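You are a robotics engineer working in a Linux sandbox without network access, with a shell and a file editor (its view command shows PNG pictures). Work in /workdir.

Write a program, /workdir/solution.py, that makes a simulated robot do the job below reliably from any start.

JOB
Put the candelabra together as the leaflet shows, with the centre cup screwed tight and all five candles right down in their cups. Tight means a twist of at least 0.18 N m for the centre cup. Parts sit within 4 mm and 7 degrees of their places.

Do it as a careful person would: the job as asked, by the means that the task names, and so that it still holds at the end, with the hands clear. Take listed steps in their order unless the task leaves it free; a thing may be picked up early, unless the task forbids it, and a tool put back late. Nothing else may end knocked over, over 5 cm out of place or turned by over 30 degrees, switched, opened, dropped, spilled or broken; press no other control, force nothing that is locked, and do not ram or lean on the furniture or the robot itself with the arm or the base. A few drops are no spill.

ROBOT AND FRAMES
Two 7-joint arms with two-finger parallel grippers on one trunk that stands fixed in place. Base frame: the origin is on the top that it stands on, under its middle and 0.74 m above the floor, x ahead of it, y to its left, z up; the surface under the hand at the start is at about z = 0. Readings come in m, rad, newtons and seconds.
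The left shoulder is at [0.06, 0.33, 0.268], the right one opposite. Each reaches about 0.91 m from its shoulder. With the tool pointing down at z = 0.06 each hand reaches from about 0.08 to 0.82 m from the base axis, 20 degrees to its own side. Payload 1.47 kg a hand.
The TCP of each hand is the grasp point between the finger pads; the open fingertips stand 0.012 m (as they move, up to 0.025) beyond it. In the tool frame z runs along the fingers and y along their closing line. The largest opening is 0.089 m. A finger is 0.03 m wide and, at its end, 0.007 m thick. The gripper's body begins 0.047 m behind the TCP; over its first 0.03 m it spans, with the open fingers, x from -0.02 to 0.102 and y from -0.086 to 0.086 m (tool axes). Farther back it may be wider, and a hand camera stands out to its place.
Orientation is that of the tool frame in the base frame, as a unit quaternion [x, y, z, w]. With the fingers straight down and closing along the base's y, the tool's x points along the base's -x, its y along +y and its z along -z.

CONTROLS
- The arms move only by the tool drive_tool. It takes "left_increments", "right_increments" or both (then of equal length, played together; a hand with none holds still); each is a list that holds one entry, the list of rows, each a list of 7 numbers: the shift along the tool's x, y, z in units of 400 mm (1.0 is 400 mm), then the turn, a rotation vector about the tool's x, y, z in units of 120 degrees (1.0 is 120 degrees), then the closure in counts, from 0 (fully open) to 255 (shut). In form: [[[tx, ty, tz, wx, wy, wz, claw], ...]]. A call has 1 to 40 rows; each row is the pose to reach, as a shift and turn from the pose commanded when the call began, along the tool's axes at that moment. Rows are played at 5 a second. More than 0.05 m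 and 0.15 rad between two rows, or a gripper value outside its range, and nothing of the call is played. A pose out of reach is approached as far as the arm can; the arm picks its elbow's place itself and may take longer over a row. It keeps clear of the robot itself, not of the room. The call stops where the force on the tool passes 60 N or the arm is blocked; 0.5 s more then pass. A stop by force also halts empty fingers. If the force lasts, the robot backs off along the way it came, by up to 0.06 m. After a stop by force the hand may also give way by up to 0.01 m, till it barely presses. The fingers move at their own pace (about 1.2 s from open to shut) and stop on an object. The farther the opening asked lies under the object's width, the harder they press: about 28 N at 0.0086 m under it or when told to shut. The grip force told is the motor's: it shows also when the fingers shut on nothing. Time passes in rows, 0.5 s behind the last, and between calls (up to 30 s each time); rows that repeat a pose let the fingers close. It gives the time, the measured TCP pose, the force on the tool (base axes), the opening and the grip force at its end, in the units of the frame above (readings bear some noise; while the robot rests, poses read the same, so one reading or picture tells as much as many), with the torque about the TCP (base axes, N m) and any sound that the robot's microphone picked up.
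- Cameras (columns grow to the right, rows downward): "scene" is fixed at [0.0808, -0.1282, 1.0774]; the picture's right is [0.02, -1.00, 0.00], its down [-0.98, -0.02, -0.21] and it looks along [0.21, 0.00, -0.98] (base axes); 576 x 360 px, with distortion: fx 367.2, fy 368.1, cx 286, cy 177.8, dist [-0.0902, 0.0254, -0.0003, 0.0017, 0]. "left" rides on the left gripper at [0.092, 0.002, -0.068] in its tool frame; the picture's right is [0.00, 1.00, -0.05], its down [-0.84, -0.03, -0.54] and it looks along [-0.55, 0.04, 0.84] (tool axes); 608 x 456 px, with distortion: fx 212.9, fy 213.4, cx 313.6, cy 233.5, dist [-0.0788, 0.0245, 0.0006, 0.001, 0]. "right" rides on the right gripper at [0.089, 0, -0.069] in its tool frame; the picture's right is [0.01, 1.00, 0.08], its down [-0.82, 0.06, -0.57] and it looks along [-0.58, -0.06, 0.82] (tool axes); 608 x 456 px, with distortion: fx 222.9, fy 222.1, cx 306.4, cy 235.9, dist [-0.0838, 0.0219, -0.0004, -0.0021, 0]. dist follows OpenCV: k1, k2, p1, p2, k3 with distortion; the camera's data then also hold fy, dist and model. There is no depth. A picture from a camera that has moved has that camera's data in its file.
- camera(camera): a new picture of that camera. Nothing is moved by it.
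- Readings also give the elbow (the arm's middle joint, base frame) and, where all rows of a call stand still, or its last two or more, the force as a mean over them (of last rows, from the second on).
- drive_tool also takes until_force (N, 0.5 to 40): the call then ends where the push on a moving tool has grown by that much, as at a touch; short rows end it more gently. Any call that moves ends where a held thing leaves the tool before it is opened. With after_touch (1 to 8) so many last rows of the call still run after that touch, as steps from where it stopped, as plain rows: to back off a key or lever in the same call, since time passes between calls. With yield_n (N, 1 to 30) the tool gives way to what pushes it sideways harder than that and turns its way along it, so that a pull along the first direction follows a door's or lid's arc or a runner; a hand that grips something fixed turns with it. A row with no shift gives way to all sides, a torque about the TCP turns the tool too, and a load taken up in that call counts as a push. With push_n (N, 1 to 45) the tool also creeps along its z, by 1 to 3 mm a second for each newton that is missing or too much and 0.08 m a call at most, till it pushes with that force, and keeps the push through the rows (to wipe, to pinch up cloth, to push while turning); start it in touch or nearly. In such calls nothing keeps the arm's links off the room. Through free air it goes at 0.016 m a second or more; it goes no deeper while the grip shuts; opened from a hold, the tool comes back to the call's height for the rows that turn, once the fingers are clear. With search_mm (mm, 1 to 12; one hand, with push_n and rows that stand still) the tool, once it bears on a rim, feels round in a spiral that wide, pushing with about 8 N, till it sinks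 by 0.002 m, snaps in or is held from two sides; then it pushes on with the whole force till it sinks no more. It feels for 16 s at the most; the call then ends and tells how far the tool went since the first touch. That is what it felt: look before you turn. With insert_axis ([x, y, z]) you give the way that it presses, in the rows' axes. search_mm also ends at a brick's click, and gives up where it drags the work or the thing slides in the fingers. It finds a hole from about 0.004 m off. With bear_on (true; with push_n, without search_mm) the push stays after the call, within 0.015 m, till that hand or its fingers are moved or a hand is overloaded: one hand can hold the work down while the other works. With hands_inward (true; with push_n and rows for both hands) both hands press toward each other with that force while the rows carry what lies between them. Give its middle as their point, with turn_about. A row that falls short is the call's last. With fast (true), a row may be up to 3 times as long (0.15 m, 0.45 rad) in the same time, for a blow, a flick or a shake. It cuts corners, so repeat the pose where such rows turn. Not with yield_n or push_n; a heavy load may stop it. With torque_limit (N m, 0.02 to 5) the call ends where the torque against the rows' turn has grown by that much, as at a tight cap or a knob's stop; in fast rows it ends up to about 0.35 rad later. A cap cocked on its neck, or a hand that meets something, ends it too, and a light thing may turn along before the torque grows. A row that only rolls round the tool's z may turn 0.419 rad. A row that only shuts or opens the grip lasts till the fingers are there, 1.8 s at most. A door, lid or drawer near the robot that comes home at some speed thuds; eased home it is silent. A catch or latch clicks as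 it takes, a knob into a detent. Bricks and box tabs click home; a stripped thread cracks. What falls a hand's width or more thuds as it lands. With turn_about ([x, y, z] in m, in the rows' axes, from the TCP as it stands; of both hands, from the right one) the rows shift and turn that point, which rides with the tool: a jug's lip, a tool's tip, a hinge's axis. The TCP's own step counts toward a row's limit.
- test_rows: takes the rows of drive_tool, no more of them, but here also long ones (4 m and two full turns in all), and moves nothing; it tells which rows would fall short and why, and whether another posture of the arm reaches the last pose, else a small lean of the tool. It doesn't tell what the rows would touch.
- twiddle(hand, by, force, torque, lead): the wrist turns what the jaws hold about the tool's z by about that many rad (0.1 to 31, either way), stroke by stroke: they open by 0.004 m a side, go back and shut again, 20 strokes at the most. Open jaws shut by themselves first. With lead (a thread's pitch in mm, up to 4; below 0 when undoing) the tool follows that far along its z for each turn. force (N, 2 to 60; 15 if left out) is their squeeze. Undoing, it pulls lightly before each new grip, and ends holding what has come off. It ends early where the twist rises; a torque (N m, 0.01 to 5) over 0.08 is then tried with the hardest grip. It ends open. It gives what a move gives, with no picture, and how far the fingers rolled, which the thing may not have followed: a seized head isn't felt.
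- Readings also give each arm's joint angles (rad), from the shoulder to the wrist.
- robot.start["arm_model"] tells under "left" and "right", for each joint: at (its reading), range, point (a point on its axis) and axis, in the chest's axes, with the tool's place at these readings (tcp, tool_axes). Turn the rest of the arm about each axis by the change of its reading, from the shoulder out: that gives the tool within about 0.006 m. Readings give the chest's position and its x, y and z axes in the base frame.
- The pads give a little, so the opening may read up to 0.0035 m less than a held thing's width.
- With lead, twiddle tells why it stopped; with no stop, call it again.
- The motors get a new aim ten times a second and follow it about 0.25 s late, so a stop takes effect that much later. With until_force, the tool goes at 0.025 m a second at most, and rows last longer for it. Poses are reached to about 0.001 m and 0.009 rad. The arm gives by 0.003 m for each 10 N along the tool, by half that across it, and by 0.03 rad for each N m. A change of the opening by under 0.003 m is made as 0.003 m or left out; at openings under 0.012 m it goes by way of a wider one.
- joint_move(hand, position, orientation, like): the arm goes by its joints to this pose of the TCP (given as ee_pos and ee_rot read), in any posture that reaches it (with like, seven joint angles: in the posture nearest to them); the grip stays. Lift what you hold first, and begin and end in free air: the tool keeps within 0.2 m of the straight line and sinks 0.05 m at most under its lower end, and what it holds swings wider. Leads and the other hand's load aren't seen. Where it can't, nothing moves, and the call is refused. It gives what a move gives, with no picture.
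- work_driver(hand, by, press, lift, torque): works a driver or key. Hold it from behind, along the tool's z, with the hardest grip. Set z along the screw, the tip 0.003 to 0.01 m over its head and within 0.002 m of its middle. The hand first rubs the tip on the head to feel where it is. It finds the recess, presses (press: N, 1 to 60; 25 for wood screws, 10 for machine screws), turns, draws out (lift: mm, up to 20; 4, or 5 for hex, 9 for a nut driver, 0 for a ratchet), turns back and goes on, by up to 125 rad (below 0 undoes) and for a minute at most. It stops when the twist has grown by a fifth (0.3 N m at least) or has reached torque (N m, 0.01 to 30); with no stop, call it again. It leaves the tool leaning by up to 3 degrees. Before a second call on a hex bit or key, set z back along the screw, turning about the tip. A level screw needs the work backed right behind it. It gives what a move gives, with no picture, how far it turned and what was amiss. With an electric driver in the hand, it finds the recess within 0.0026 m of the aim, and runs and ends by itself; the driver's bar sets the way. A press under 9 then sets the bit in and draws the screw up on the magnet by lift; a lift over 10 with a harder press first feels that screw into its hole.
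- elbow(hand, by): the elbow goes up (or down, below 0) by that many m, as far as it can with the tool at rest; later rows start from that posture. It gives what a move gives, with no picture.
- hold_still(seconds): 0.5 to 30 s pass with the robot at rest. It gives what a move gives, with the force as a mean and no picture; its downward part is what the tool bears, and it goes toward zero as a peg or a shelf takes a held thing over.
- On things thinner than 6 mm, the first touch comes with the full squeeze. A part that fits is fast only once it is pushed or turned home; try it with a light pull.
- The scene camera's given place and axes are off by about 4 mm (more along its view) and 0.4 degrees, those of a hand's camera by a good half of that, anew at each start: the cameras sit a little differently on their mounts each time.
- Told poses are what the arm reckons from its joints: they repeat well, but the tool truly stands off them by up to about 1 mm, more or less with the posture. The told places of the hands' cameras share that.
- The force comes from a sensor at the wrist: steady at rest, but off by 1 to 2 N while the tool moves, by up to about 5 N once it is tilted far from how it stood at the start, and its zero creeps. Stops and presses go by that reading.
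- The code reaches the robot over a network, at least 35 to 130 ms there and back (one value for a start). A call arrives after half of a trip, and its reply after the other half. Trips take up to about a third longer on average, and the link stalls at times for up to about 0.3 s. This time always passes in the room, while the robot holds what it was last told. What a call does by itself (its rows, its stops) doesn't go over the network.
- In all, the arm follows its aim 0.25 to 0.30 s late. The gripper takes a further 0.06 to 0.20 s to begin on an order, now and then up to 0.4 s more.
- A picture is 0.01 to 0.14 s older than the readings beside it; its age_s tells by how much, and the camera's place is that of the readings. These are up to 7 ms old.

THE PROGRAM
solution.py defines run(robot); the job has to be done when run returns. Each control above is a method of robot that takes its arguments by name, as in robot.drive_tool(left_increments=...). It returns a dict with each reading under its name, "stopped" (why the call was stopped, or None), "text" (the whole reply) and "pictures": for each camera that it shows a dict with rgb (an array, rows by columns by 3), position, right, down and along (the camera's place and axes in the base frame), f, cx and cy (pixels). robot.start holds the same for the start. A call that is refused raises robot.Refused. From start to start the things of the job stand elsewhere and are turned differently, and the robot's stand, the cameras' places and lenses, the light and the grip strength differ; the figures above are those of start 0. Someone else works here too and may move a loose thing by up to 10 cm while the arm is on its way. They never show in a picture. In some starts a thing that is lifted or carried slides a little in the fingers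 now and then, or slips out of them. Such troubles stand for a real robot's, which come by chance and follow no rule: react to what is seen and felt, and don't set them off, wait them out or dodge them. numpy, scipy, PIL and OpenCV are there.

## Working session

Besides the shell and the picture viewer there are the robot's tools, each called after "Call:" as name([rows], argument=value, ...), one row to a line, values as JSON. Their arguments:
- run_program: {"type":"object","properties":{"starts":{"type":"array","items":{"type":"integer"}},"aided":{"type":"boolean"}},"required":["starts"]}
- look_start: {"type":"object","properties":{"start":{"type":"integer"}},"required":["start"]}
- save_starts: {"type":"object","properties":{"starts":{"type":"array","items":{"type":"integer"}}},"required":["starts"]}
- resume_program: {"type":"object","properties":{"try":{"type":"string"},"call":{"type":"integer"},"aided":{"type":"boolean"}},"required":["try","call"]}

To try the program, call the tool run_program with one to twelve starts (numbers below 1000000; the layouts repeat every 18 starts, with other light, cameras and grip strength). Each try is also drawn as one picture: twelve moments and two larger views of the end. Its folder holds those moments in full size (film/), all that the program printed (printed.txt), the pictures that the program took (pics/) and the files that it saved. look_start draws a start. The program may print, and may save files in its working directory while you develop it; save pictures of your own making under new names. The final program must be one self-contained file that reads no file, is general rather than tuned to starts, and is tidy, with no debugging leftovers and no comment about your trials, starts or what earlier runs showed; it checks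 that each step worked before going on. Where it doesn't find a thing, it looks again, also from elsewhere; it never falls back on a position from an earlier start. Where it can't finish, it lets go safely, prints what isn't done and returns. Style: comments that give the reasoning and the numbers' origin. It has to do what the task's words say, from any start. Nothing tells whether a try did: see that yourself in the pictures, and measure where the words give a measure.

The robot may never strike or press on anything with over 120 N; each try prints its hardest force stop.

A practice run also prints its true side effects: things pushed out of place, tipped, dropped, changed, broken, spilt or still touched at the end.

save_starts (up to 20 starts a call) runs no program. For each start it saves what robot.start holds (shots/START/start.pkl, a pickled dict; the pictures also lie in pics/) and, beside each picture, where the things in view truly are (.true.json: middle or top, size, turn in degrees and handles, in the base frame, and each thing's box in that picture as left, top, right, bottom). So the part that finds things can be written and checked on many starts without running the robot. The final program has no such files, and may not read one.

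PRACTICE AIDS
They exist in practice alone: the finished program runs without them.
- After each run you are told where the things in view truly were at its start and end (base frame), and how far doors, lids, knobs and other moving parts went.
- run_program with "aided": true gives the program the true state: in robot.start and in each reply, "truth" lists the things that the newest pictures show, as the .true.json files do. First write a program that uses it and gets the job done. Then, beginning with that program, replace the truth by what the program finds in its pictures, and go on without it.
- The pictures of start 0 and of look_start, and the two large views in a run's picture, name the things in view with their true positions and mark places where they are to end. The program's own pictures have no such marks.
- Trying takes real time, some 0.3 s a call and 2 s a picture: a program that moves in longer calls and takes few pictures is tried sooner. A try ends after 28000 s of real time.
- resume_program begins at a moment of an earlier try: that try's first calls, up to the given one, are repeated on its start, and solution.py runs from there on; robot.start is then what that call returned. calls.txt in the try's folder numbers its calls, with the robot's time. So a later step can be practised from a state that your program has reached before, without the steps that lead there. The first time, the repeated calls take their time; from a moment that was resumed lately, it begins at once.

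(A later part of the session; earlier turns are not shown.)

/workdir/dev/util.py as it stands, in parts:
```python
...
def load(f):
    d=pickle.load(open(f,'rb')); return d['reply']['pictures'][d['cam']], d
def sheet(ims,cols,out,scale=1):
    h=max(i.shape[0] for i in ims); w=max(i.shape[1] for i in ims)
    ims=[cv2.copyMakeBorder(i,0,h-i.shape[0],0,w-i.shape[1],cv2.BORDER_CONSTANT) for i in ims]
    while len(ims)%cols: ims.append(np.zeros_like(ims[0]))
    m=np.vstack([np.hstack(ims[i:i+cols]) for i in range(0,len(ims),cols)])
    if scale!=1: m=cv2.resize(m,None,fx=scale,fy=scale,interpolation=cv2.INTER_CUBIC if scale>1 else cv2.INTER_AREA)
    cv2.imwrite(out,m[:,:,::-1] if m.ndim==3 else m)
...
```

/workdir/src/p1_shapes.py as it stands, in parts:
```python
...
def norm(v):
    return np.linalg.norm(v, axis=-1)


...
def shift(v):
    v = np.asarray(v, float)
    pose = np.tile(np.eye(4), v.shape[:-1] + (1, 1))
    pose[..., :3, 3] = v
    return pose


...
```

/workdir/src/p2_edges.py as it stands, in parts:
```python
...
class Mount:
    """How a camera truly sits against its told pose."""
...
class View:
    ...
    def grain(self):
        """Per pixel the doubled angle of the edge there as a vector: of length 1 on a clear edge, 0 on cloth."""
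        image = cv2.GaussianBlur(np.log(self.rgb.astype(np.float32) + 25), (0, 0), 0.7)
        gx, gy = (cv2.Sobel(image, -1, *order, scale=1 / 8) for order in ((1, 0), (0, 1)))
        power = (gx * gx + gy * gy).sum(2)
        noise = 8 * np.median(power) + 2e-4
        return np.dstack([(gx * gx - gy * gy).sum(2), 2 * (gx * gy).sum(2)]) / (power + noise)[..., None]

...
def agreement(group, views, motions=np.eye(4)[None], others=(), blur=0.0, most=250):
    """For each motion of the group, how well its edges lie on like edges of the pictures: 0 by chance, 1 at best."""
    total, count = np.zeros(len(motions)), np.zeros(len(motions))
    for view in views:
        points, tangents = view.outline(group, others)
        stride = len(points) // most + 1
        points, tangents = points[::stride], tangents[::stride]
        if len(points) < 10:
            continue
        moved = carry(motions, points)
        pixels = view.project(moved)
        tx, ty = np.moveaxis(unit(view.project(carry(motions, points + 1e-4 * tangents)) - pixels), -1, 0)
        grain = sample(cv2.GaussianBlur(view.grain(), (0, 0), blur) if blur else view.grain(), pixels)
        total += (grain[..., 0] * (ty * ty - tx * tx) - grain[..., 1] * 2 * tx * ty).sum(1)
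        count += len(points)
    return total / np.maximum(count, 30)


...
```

View /workdir/view/a.png

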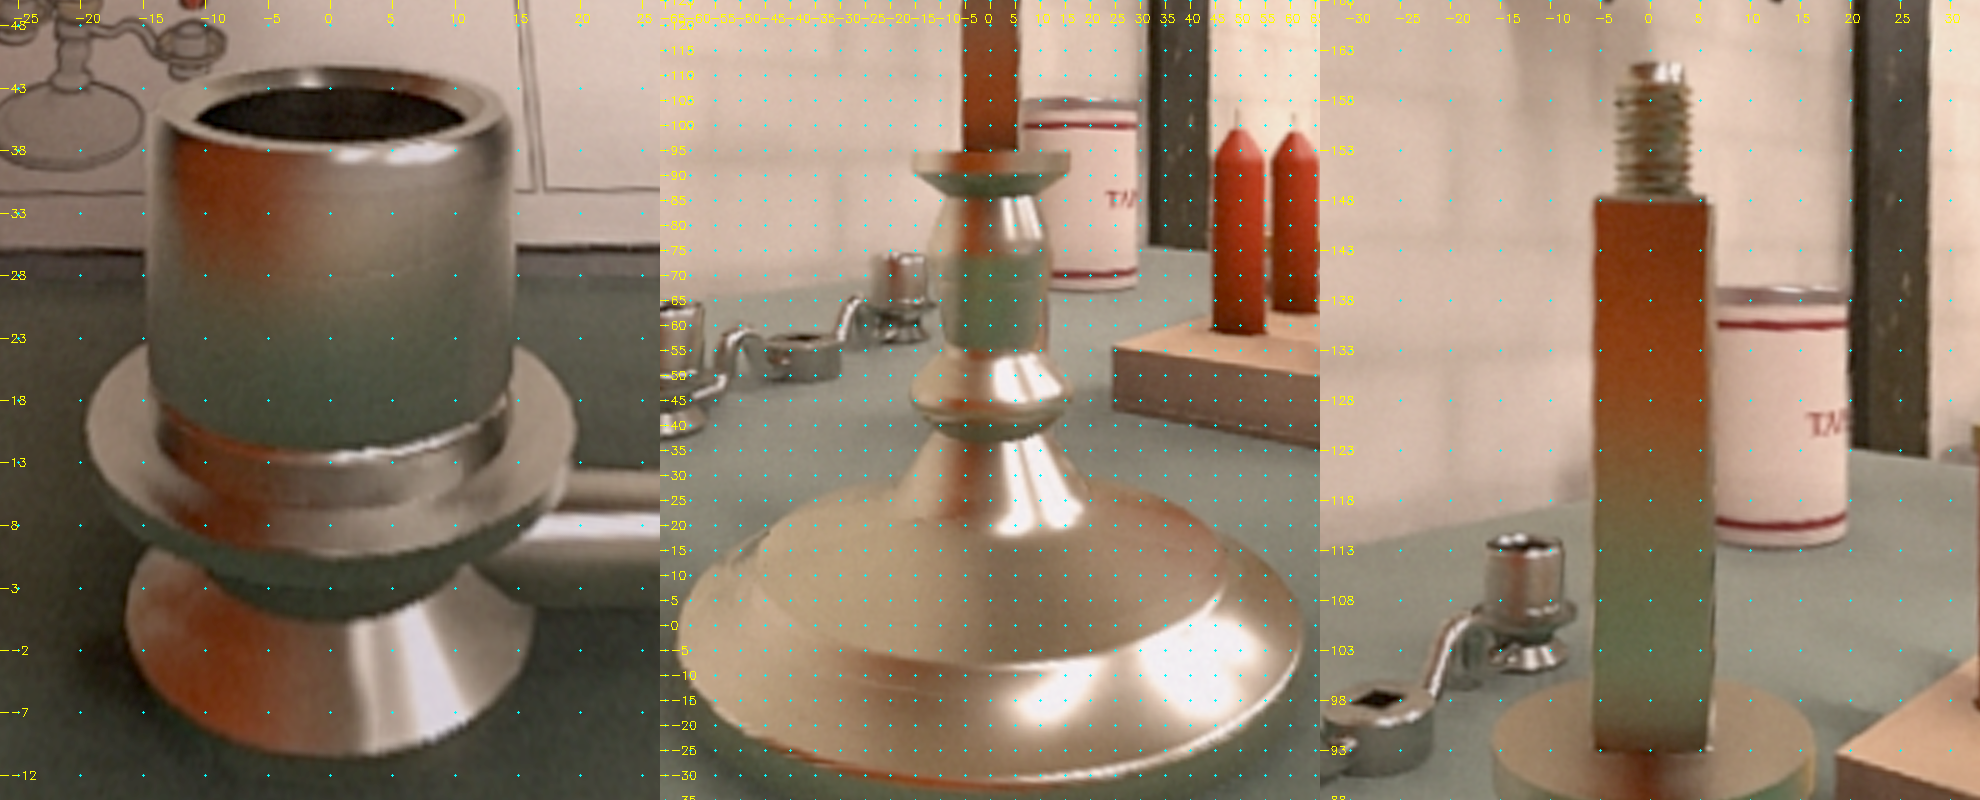

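View /workdir/view/b.png

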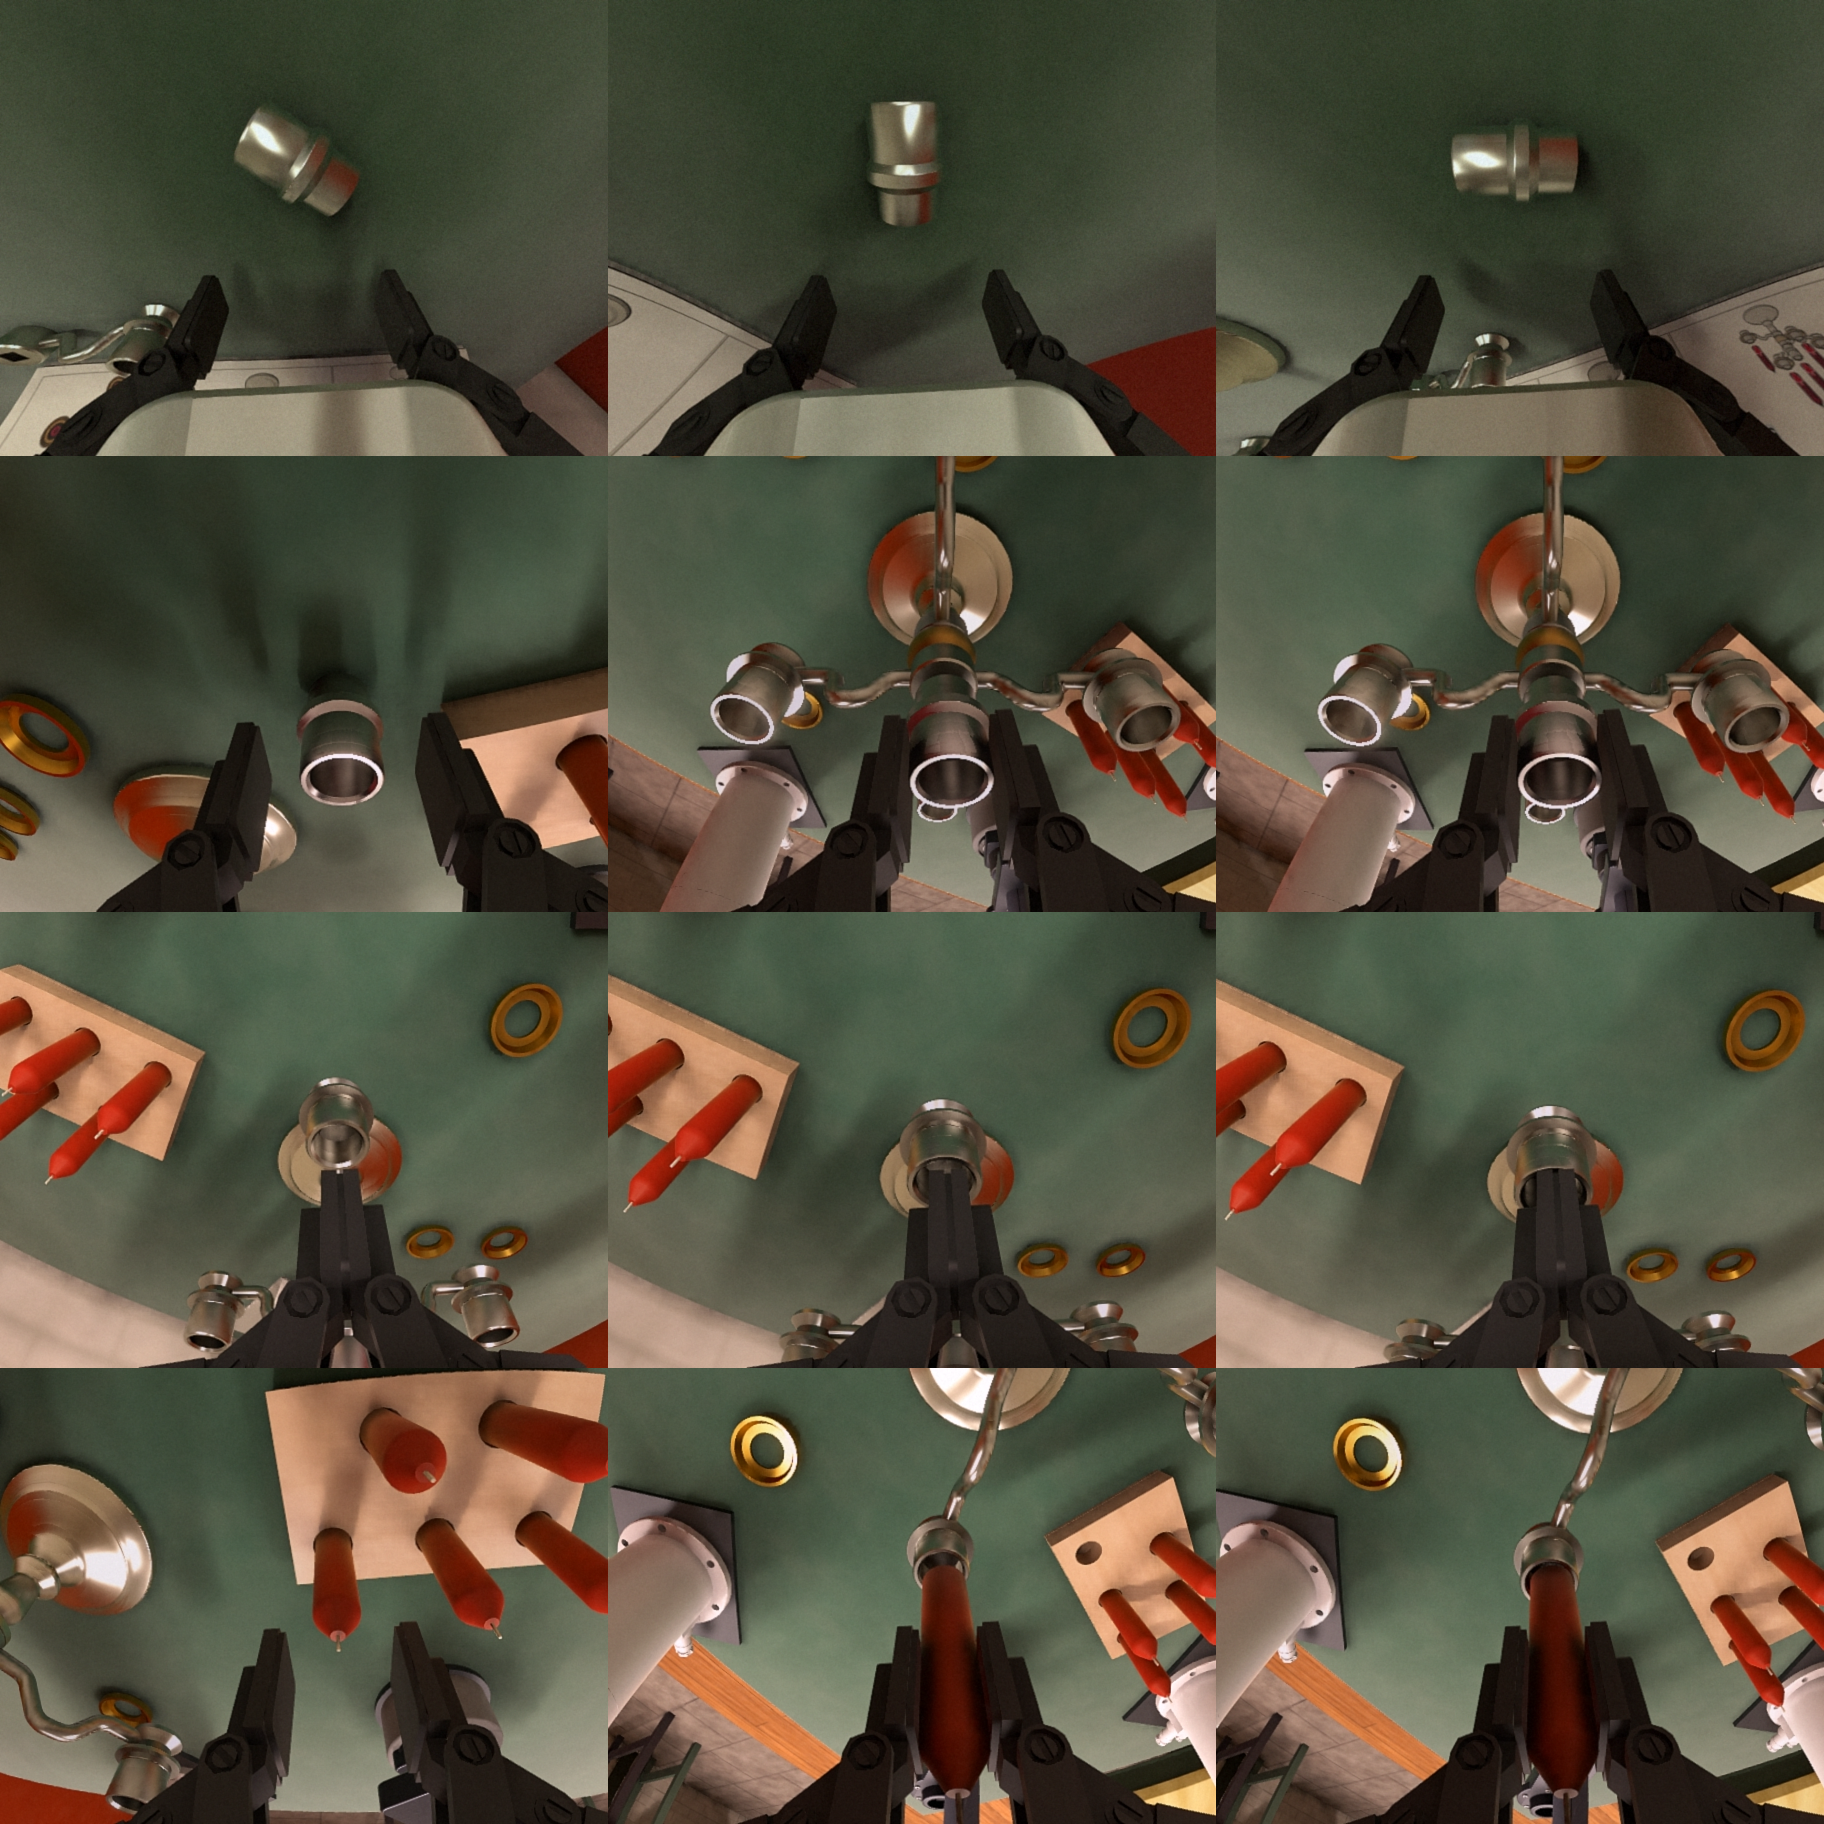

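Call:
save_starts(starts=[20,21,22,23,24,25,26,27,28,29,30,31,32,33,34,35,36,37,38,39])

```text
shots/20: start.pkl, pics/000_scene.true.json, pics/000_right.true.json, pics/000_left.true.json
shots/21: start.pkl, pics/000_scene.true.json, pics/000_right.true.json, pics/000_left.true.json
shots/22: start.pkl, pics/000_scene.true.json, pics/000_right.true.json, pics/000_left.true.json
shots/23: start.pkl, pics/000_scene.true.json, pics/000_right.true.json, pics/000_left.true.json
shots/24: start.pkl, pics/000_scene.true.json, pics/000_right.true.json, pics/000_left.true.json
shots/25: start.pkl, pics/000_scene.true.json, pics/000_right.true.json, pics/000_left.true.json
shots/26: start.pkl, pics/000_scene.true.json, pics/000_right.true.json, pics/000_left.true.json
shots/27: start.pkl, pics/000_scene.true.json, pics/000_right.true.json, pics/000_left.true.json
shots/28: start.pkl, pics/000_scene.true.json, pics/000_right.true.json, pics/000_left.true.json
shots/29: start.pkl, pics/000_scene.true.json, pics/000_right.true.json, pics/000_left.true.json
shots/30: start.pkl, pics/000_scene.true.json, pics/000_right.true.json, pics/000_left.true.json
shots/31: start.pkl, pics/000_scene.true.json, pics/000_right.true.json, pics/000_left.true.json
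shots/32: start.pkl, pics/000_scene.true.json, pics/000_right.true.json, pics/000_left.true.json
shots/33: start.pkl, pics/000_scene.true.json, pics/000_right.true.json, pics/000_left.true.json
shots/34: start.pkl, pics/000_scene.true.json, pics/000_right.true.json, pics/000_left.true.json
shots/35: start.pkl, pics/000_scene.true.json, pics/000_right.true.json, pics/000_left.true.json
shots/36: start.pkl, pics/000_scene.true.json, pics/000_right.true.json, pics/000_left.true.json
shots/37: start.pkl, pics/000_scene.true.json, pics/000_right.true.json, pics/000_left.true.json
shots/38: start.pkl, pics/000_scene.true.json, pics/000_right.true.json, pics/000_left.true.json
shots/39: start.pkl, pics/000_scene.true.json, pics/000_right.true.json, pics/000_left.true.json
```

```bash
cd /workdir; cat > /tmp/a.py <<'E'
exec(open('dev/lib.py').read())
ims=[]
for i in range(40):
    d=pickle.load(open(f'shots/{i}/start.pkl','rb'))
    for h in ('left','right'):
        im=np.ascontiguousarray(d['pictures'][h]['rgb']).copy(); cv2.putText(im,f'{i}{h[0]}',(5,50),0,2,(255,255,0),3); ims.append(im)
sheet(ims,10,'view/a.png',0.33)
E
python3 /tmp/a.py
```

```text
(no output)
```

View /workdir/view/a.png

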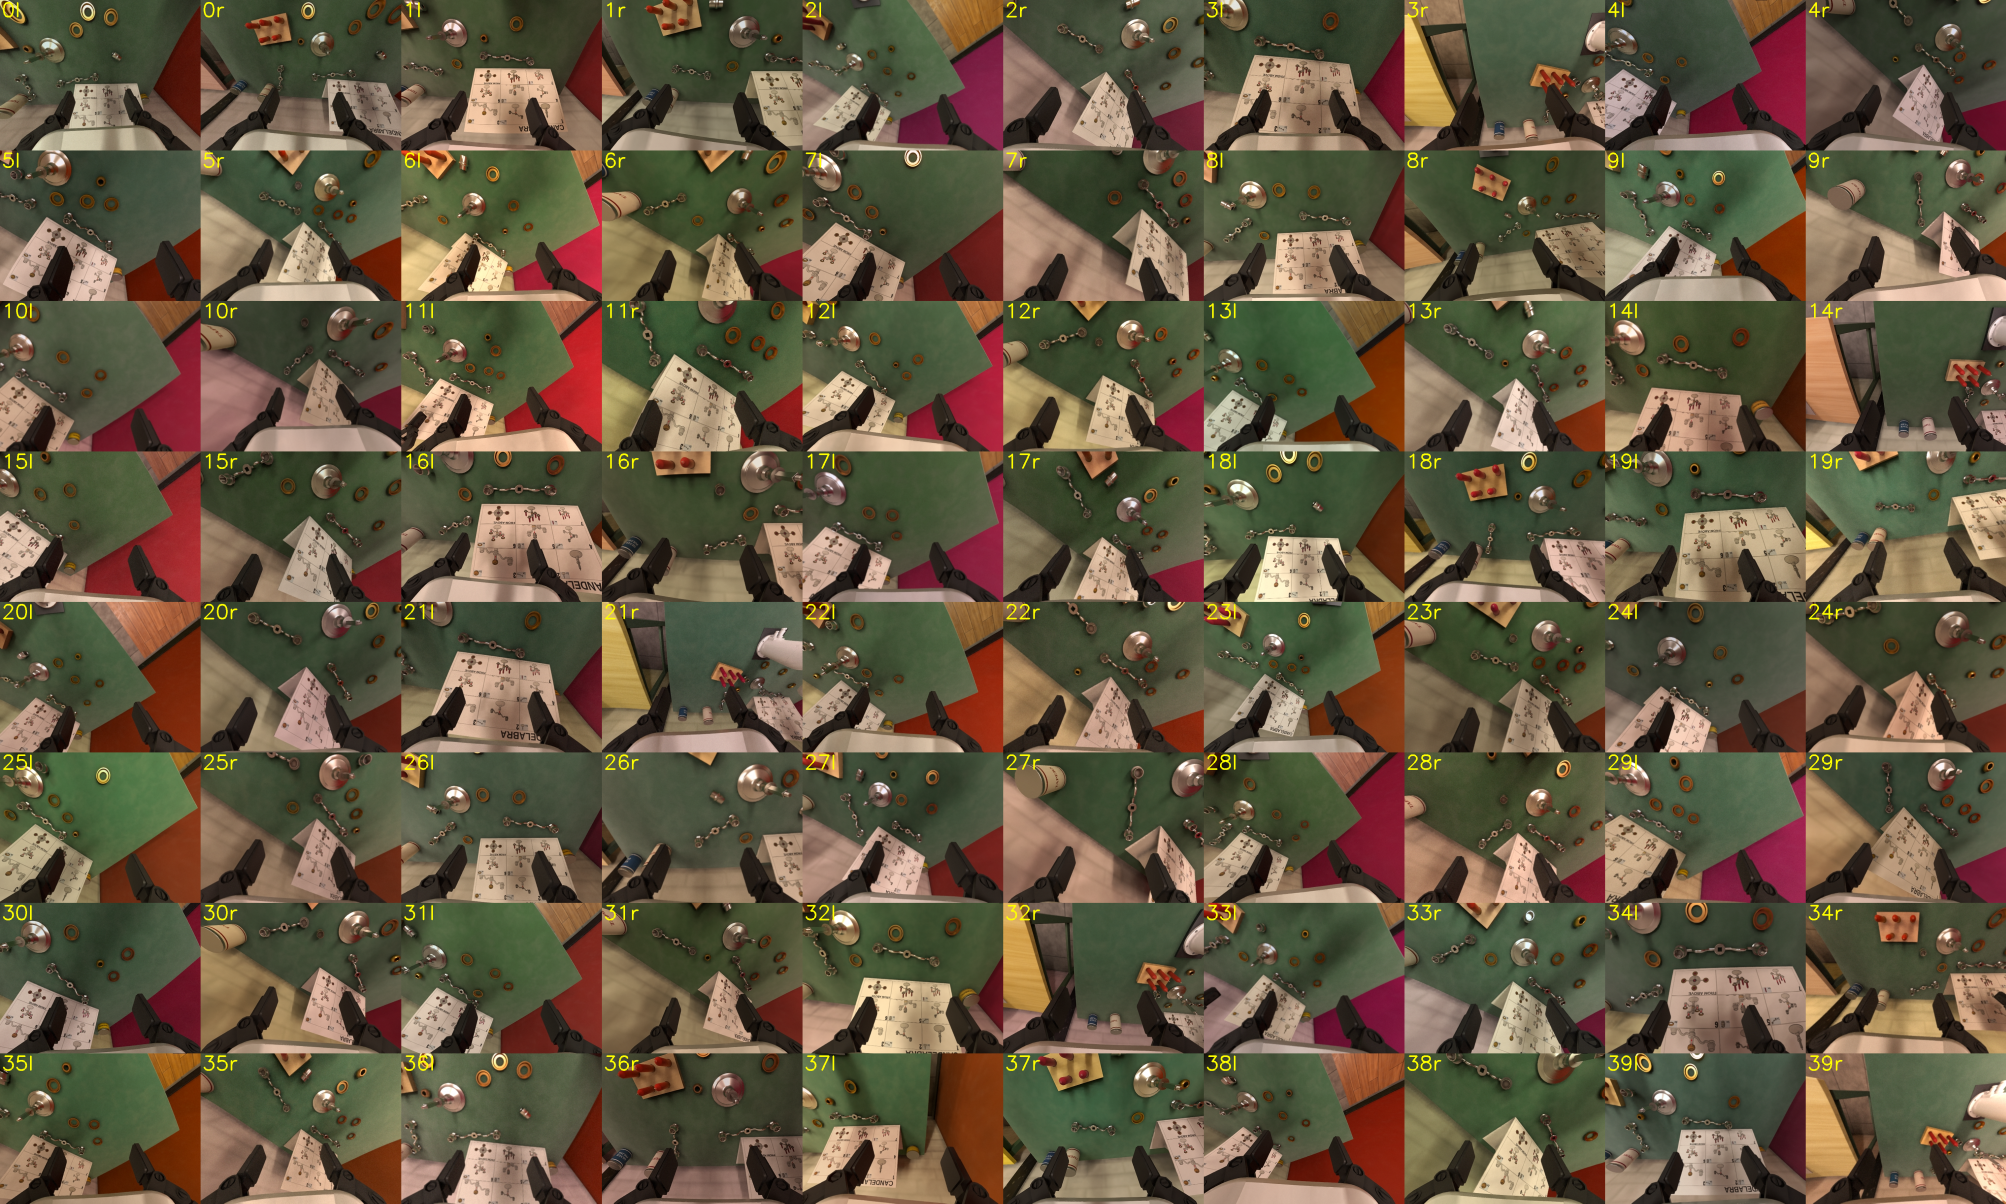

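```bash
cd /workdir; cat > /tmp/a.py <<'E'
exec(open('dev/lib.py').read())
def start_views(i):
    d=pickle.load(open(f'shots/{i}/start.pkl','rb')); out=[]
    for h in ('left','right'):
        T=shift(d[h+'_ee_pos']); T[:3,:3]=Rotation.from_quat(d[h+'_ee_rot']).as_matrix()
        out.append(View(d['pictures'][h],Mount(),T))
    return out
def cloth(v):
    r,g,b=np.moveaxis(np.log(cv2.GaussianBlur(v.rgb.astype(np.float32),(0,0),1.2)+4),2,0)
    gr=cv2.GaussianBlur(v.grain(),(0,0),1.0); 
    smooth=norm(gr)<0.3
    green=g-r
    ref=np.percentile(green[smooth],85)
    sure=smooth&(green>ref-0.05)
    b0=np.median((g-b)[sure]); l0=np.median(g[sure])
    loose=smooth&(green>0.5*ref-0.1)&(g<l0+0.6)&(g-b<b0+0.2)
    loose=cv2.morphologyEx(loose.astype(np.uint8),cv2.MORPH_OPEN,np.ones((3,3),np.uint8))>0
    return loose,sure,ref
ims=[]
for i in range(40):
    for v in start_views(i):
        m,s,ref=cloth(v); im=v.rgb.copy(); im[m]=(im[m]*0.5+(0,0,127)).astype(np.uint8)
        cv2.putText(im,f'{i} {ref:.2f}',(5,440),0,2,(255,255,0),3); ims.append(im)
sheet(ims,10,'view/a.png',0.33)
E
python3 /tmp/a.py
```

```text
(no output)
```

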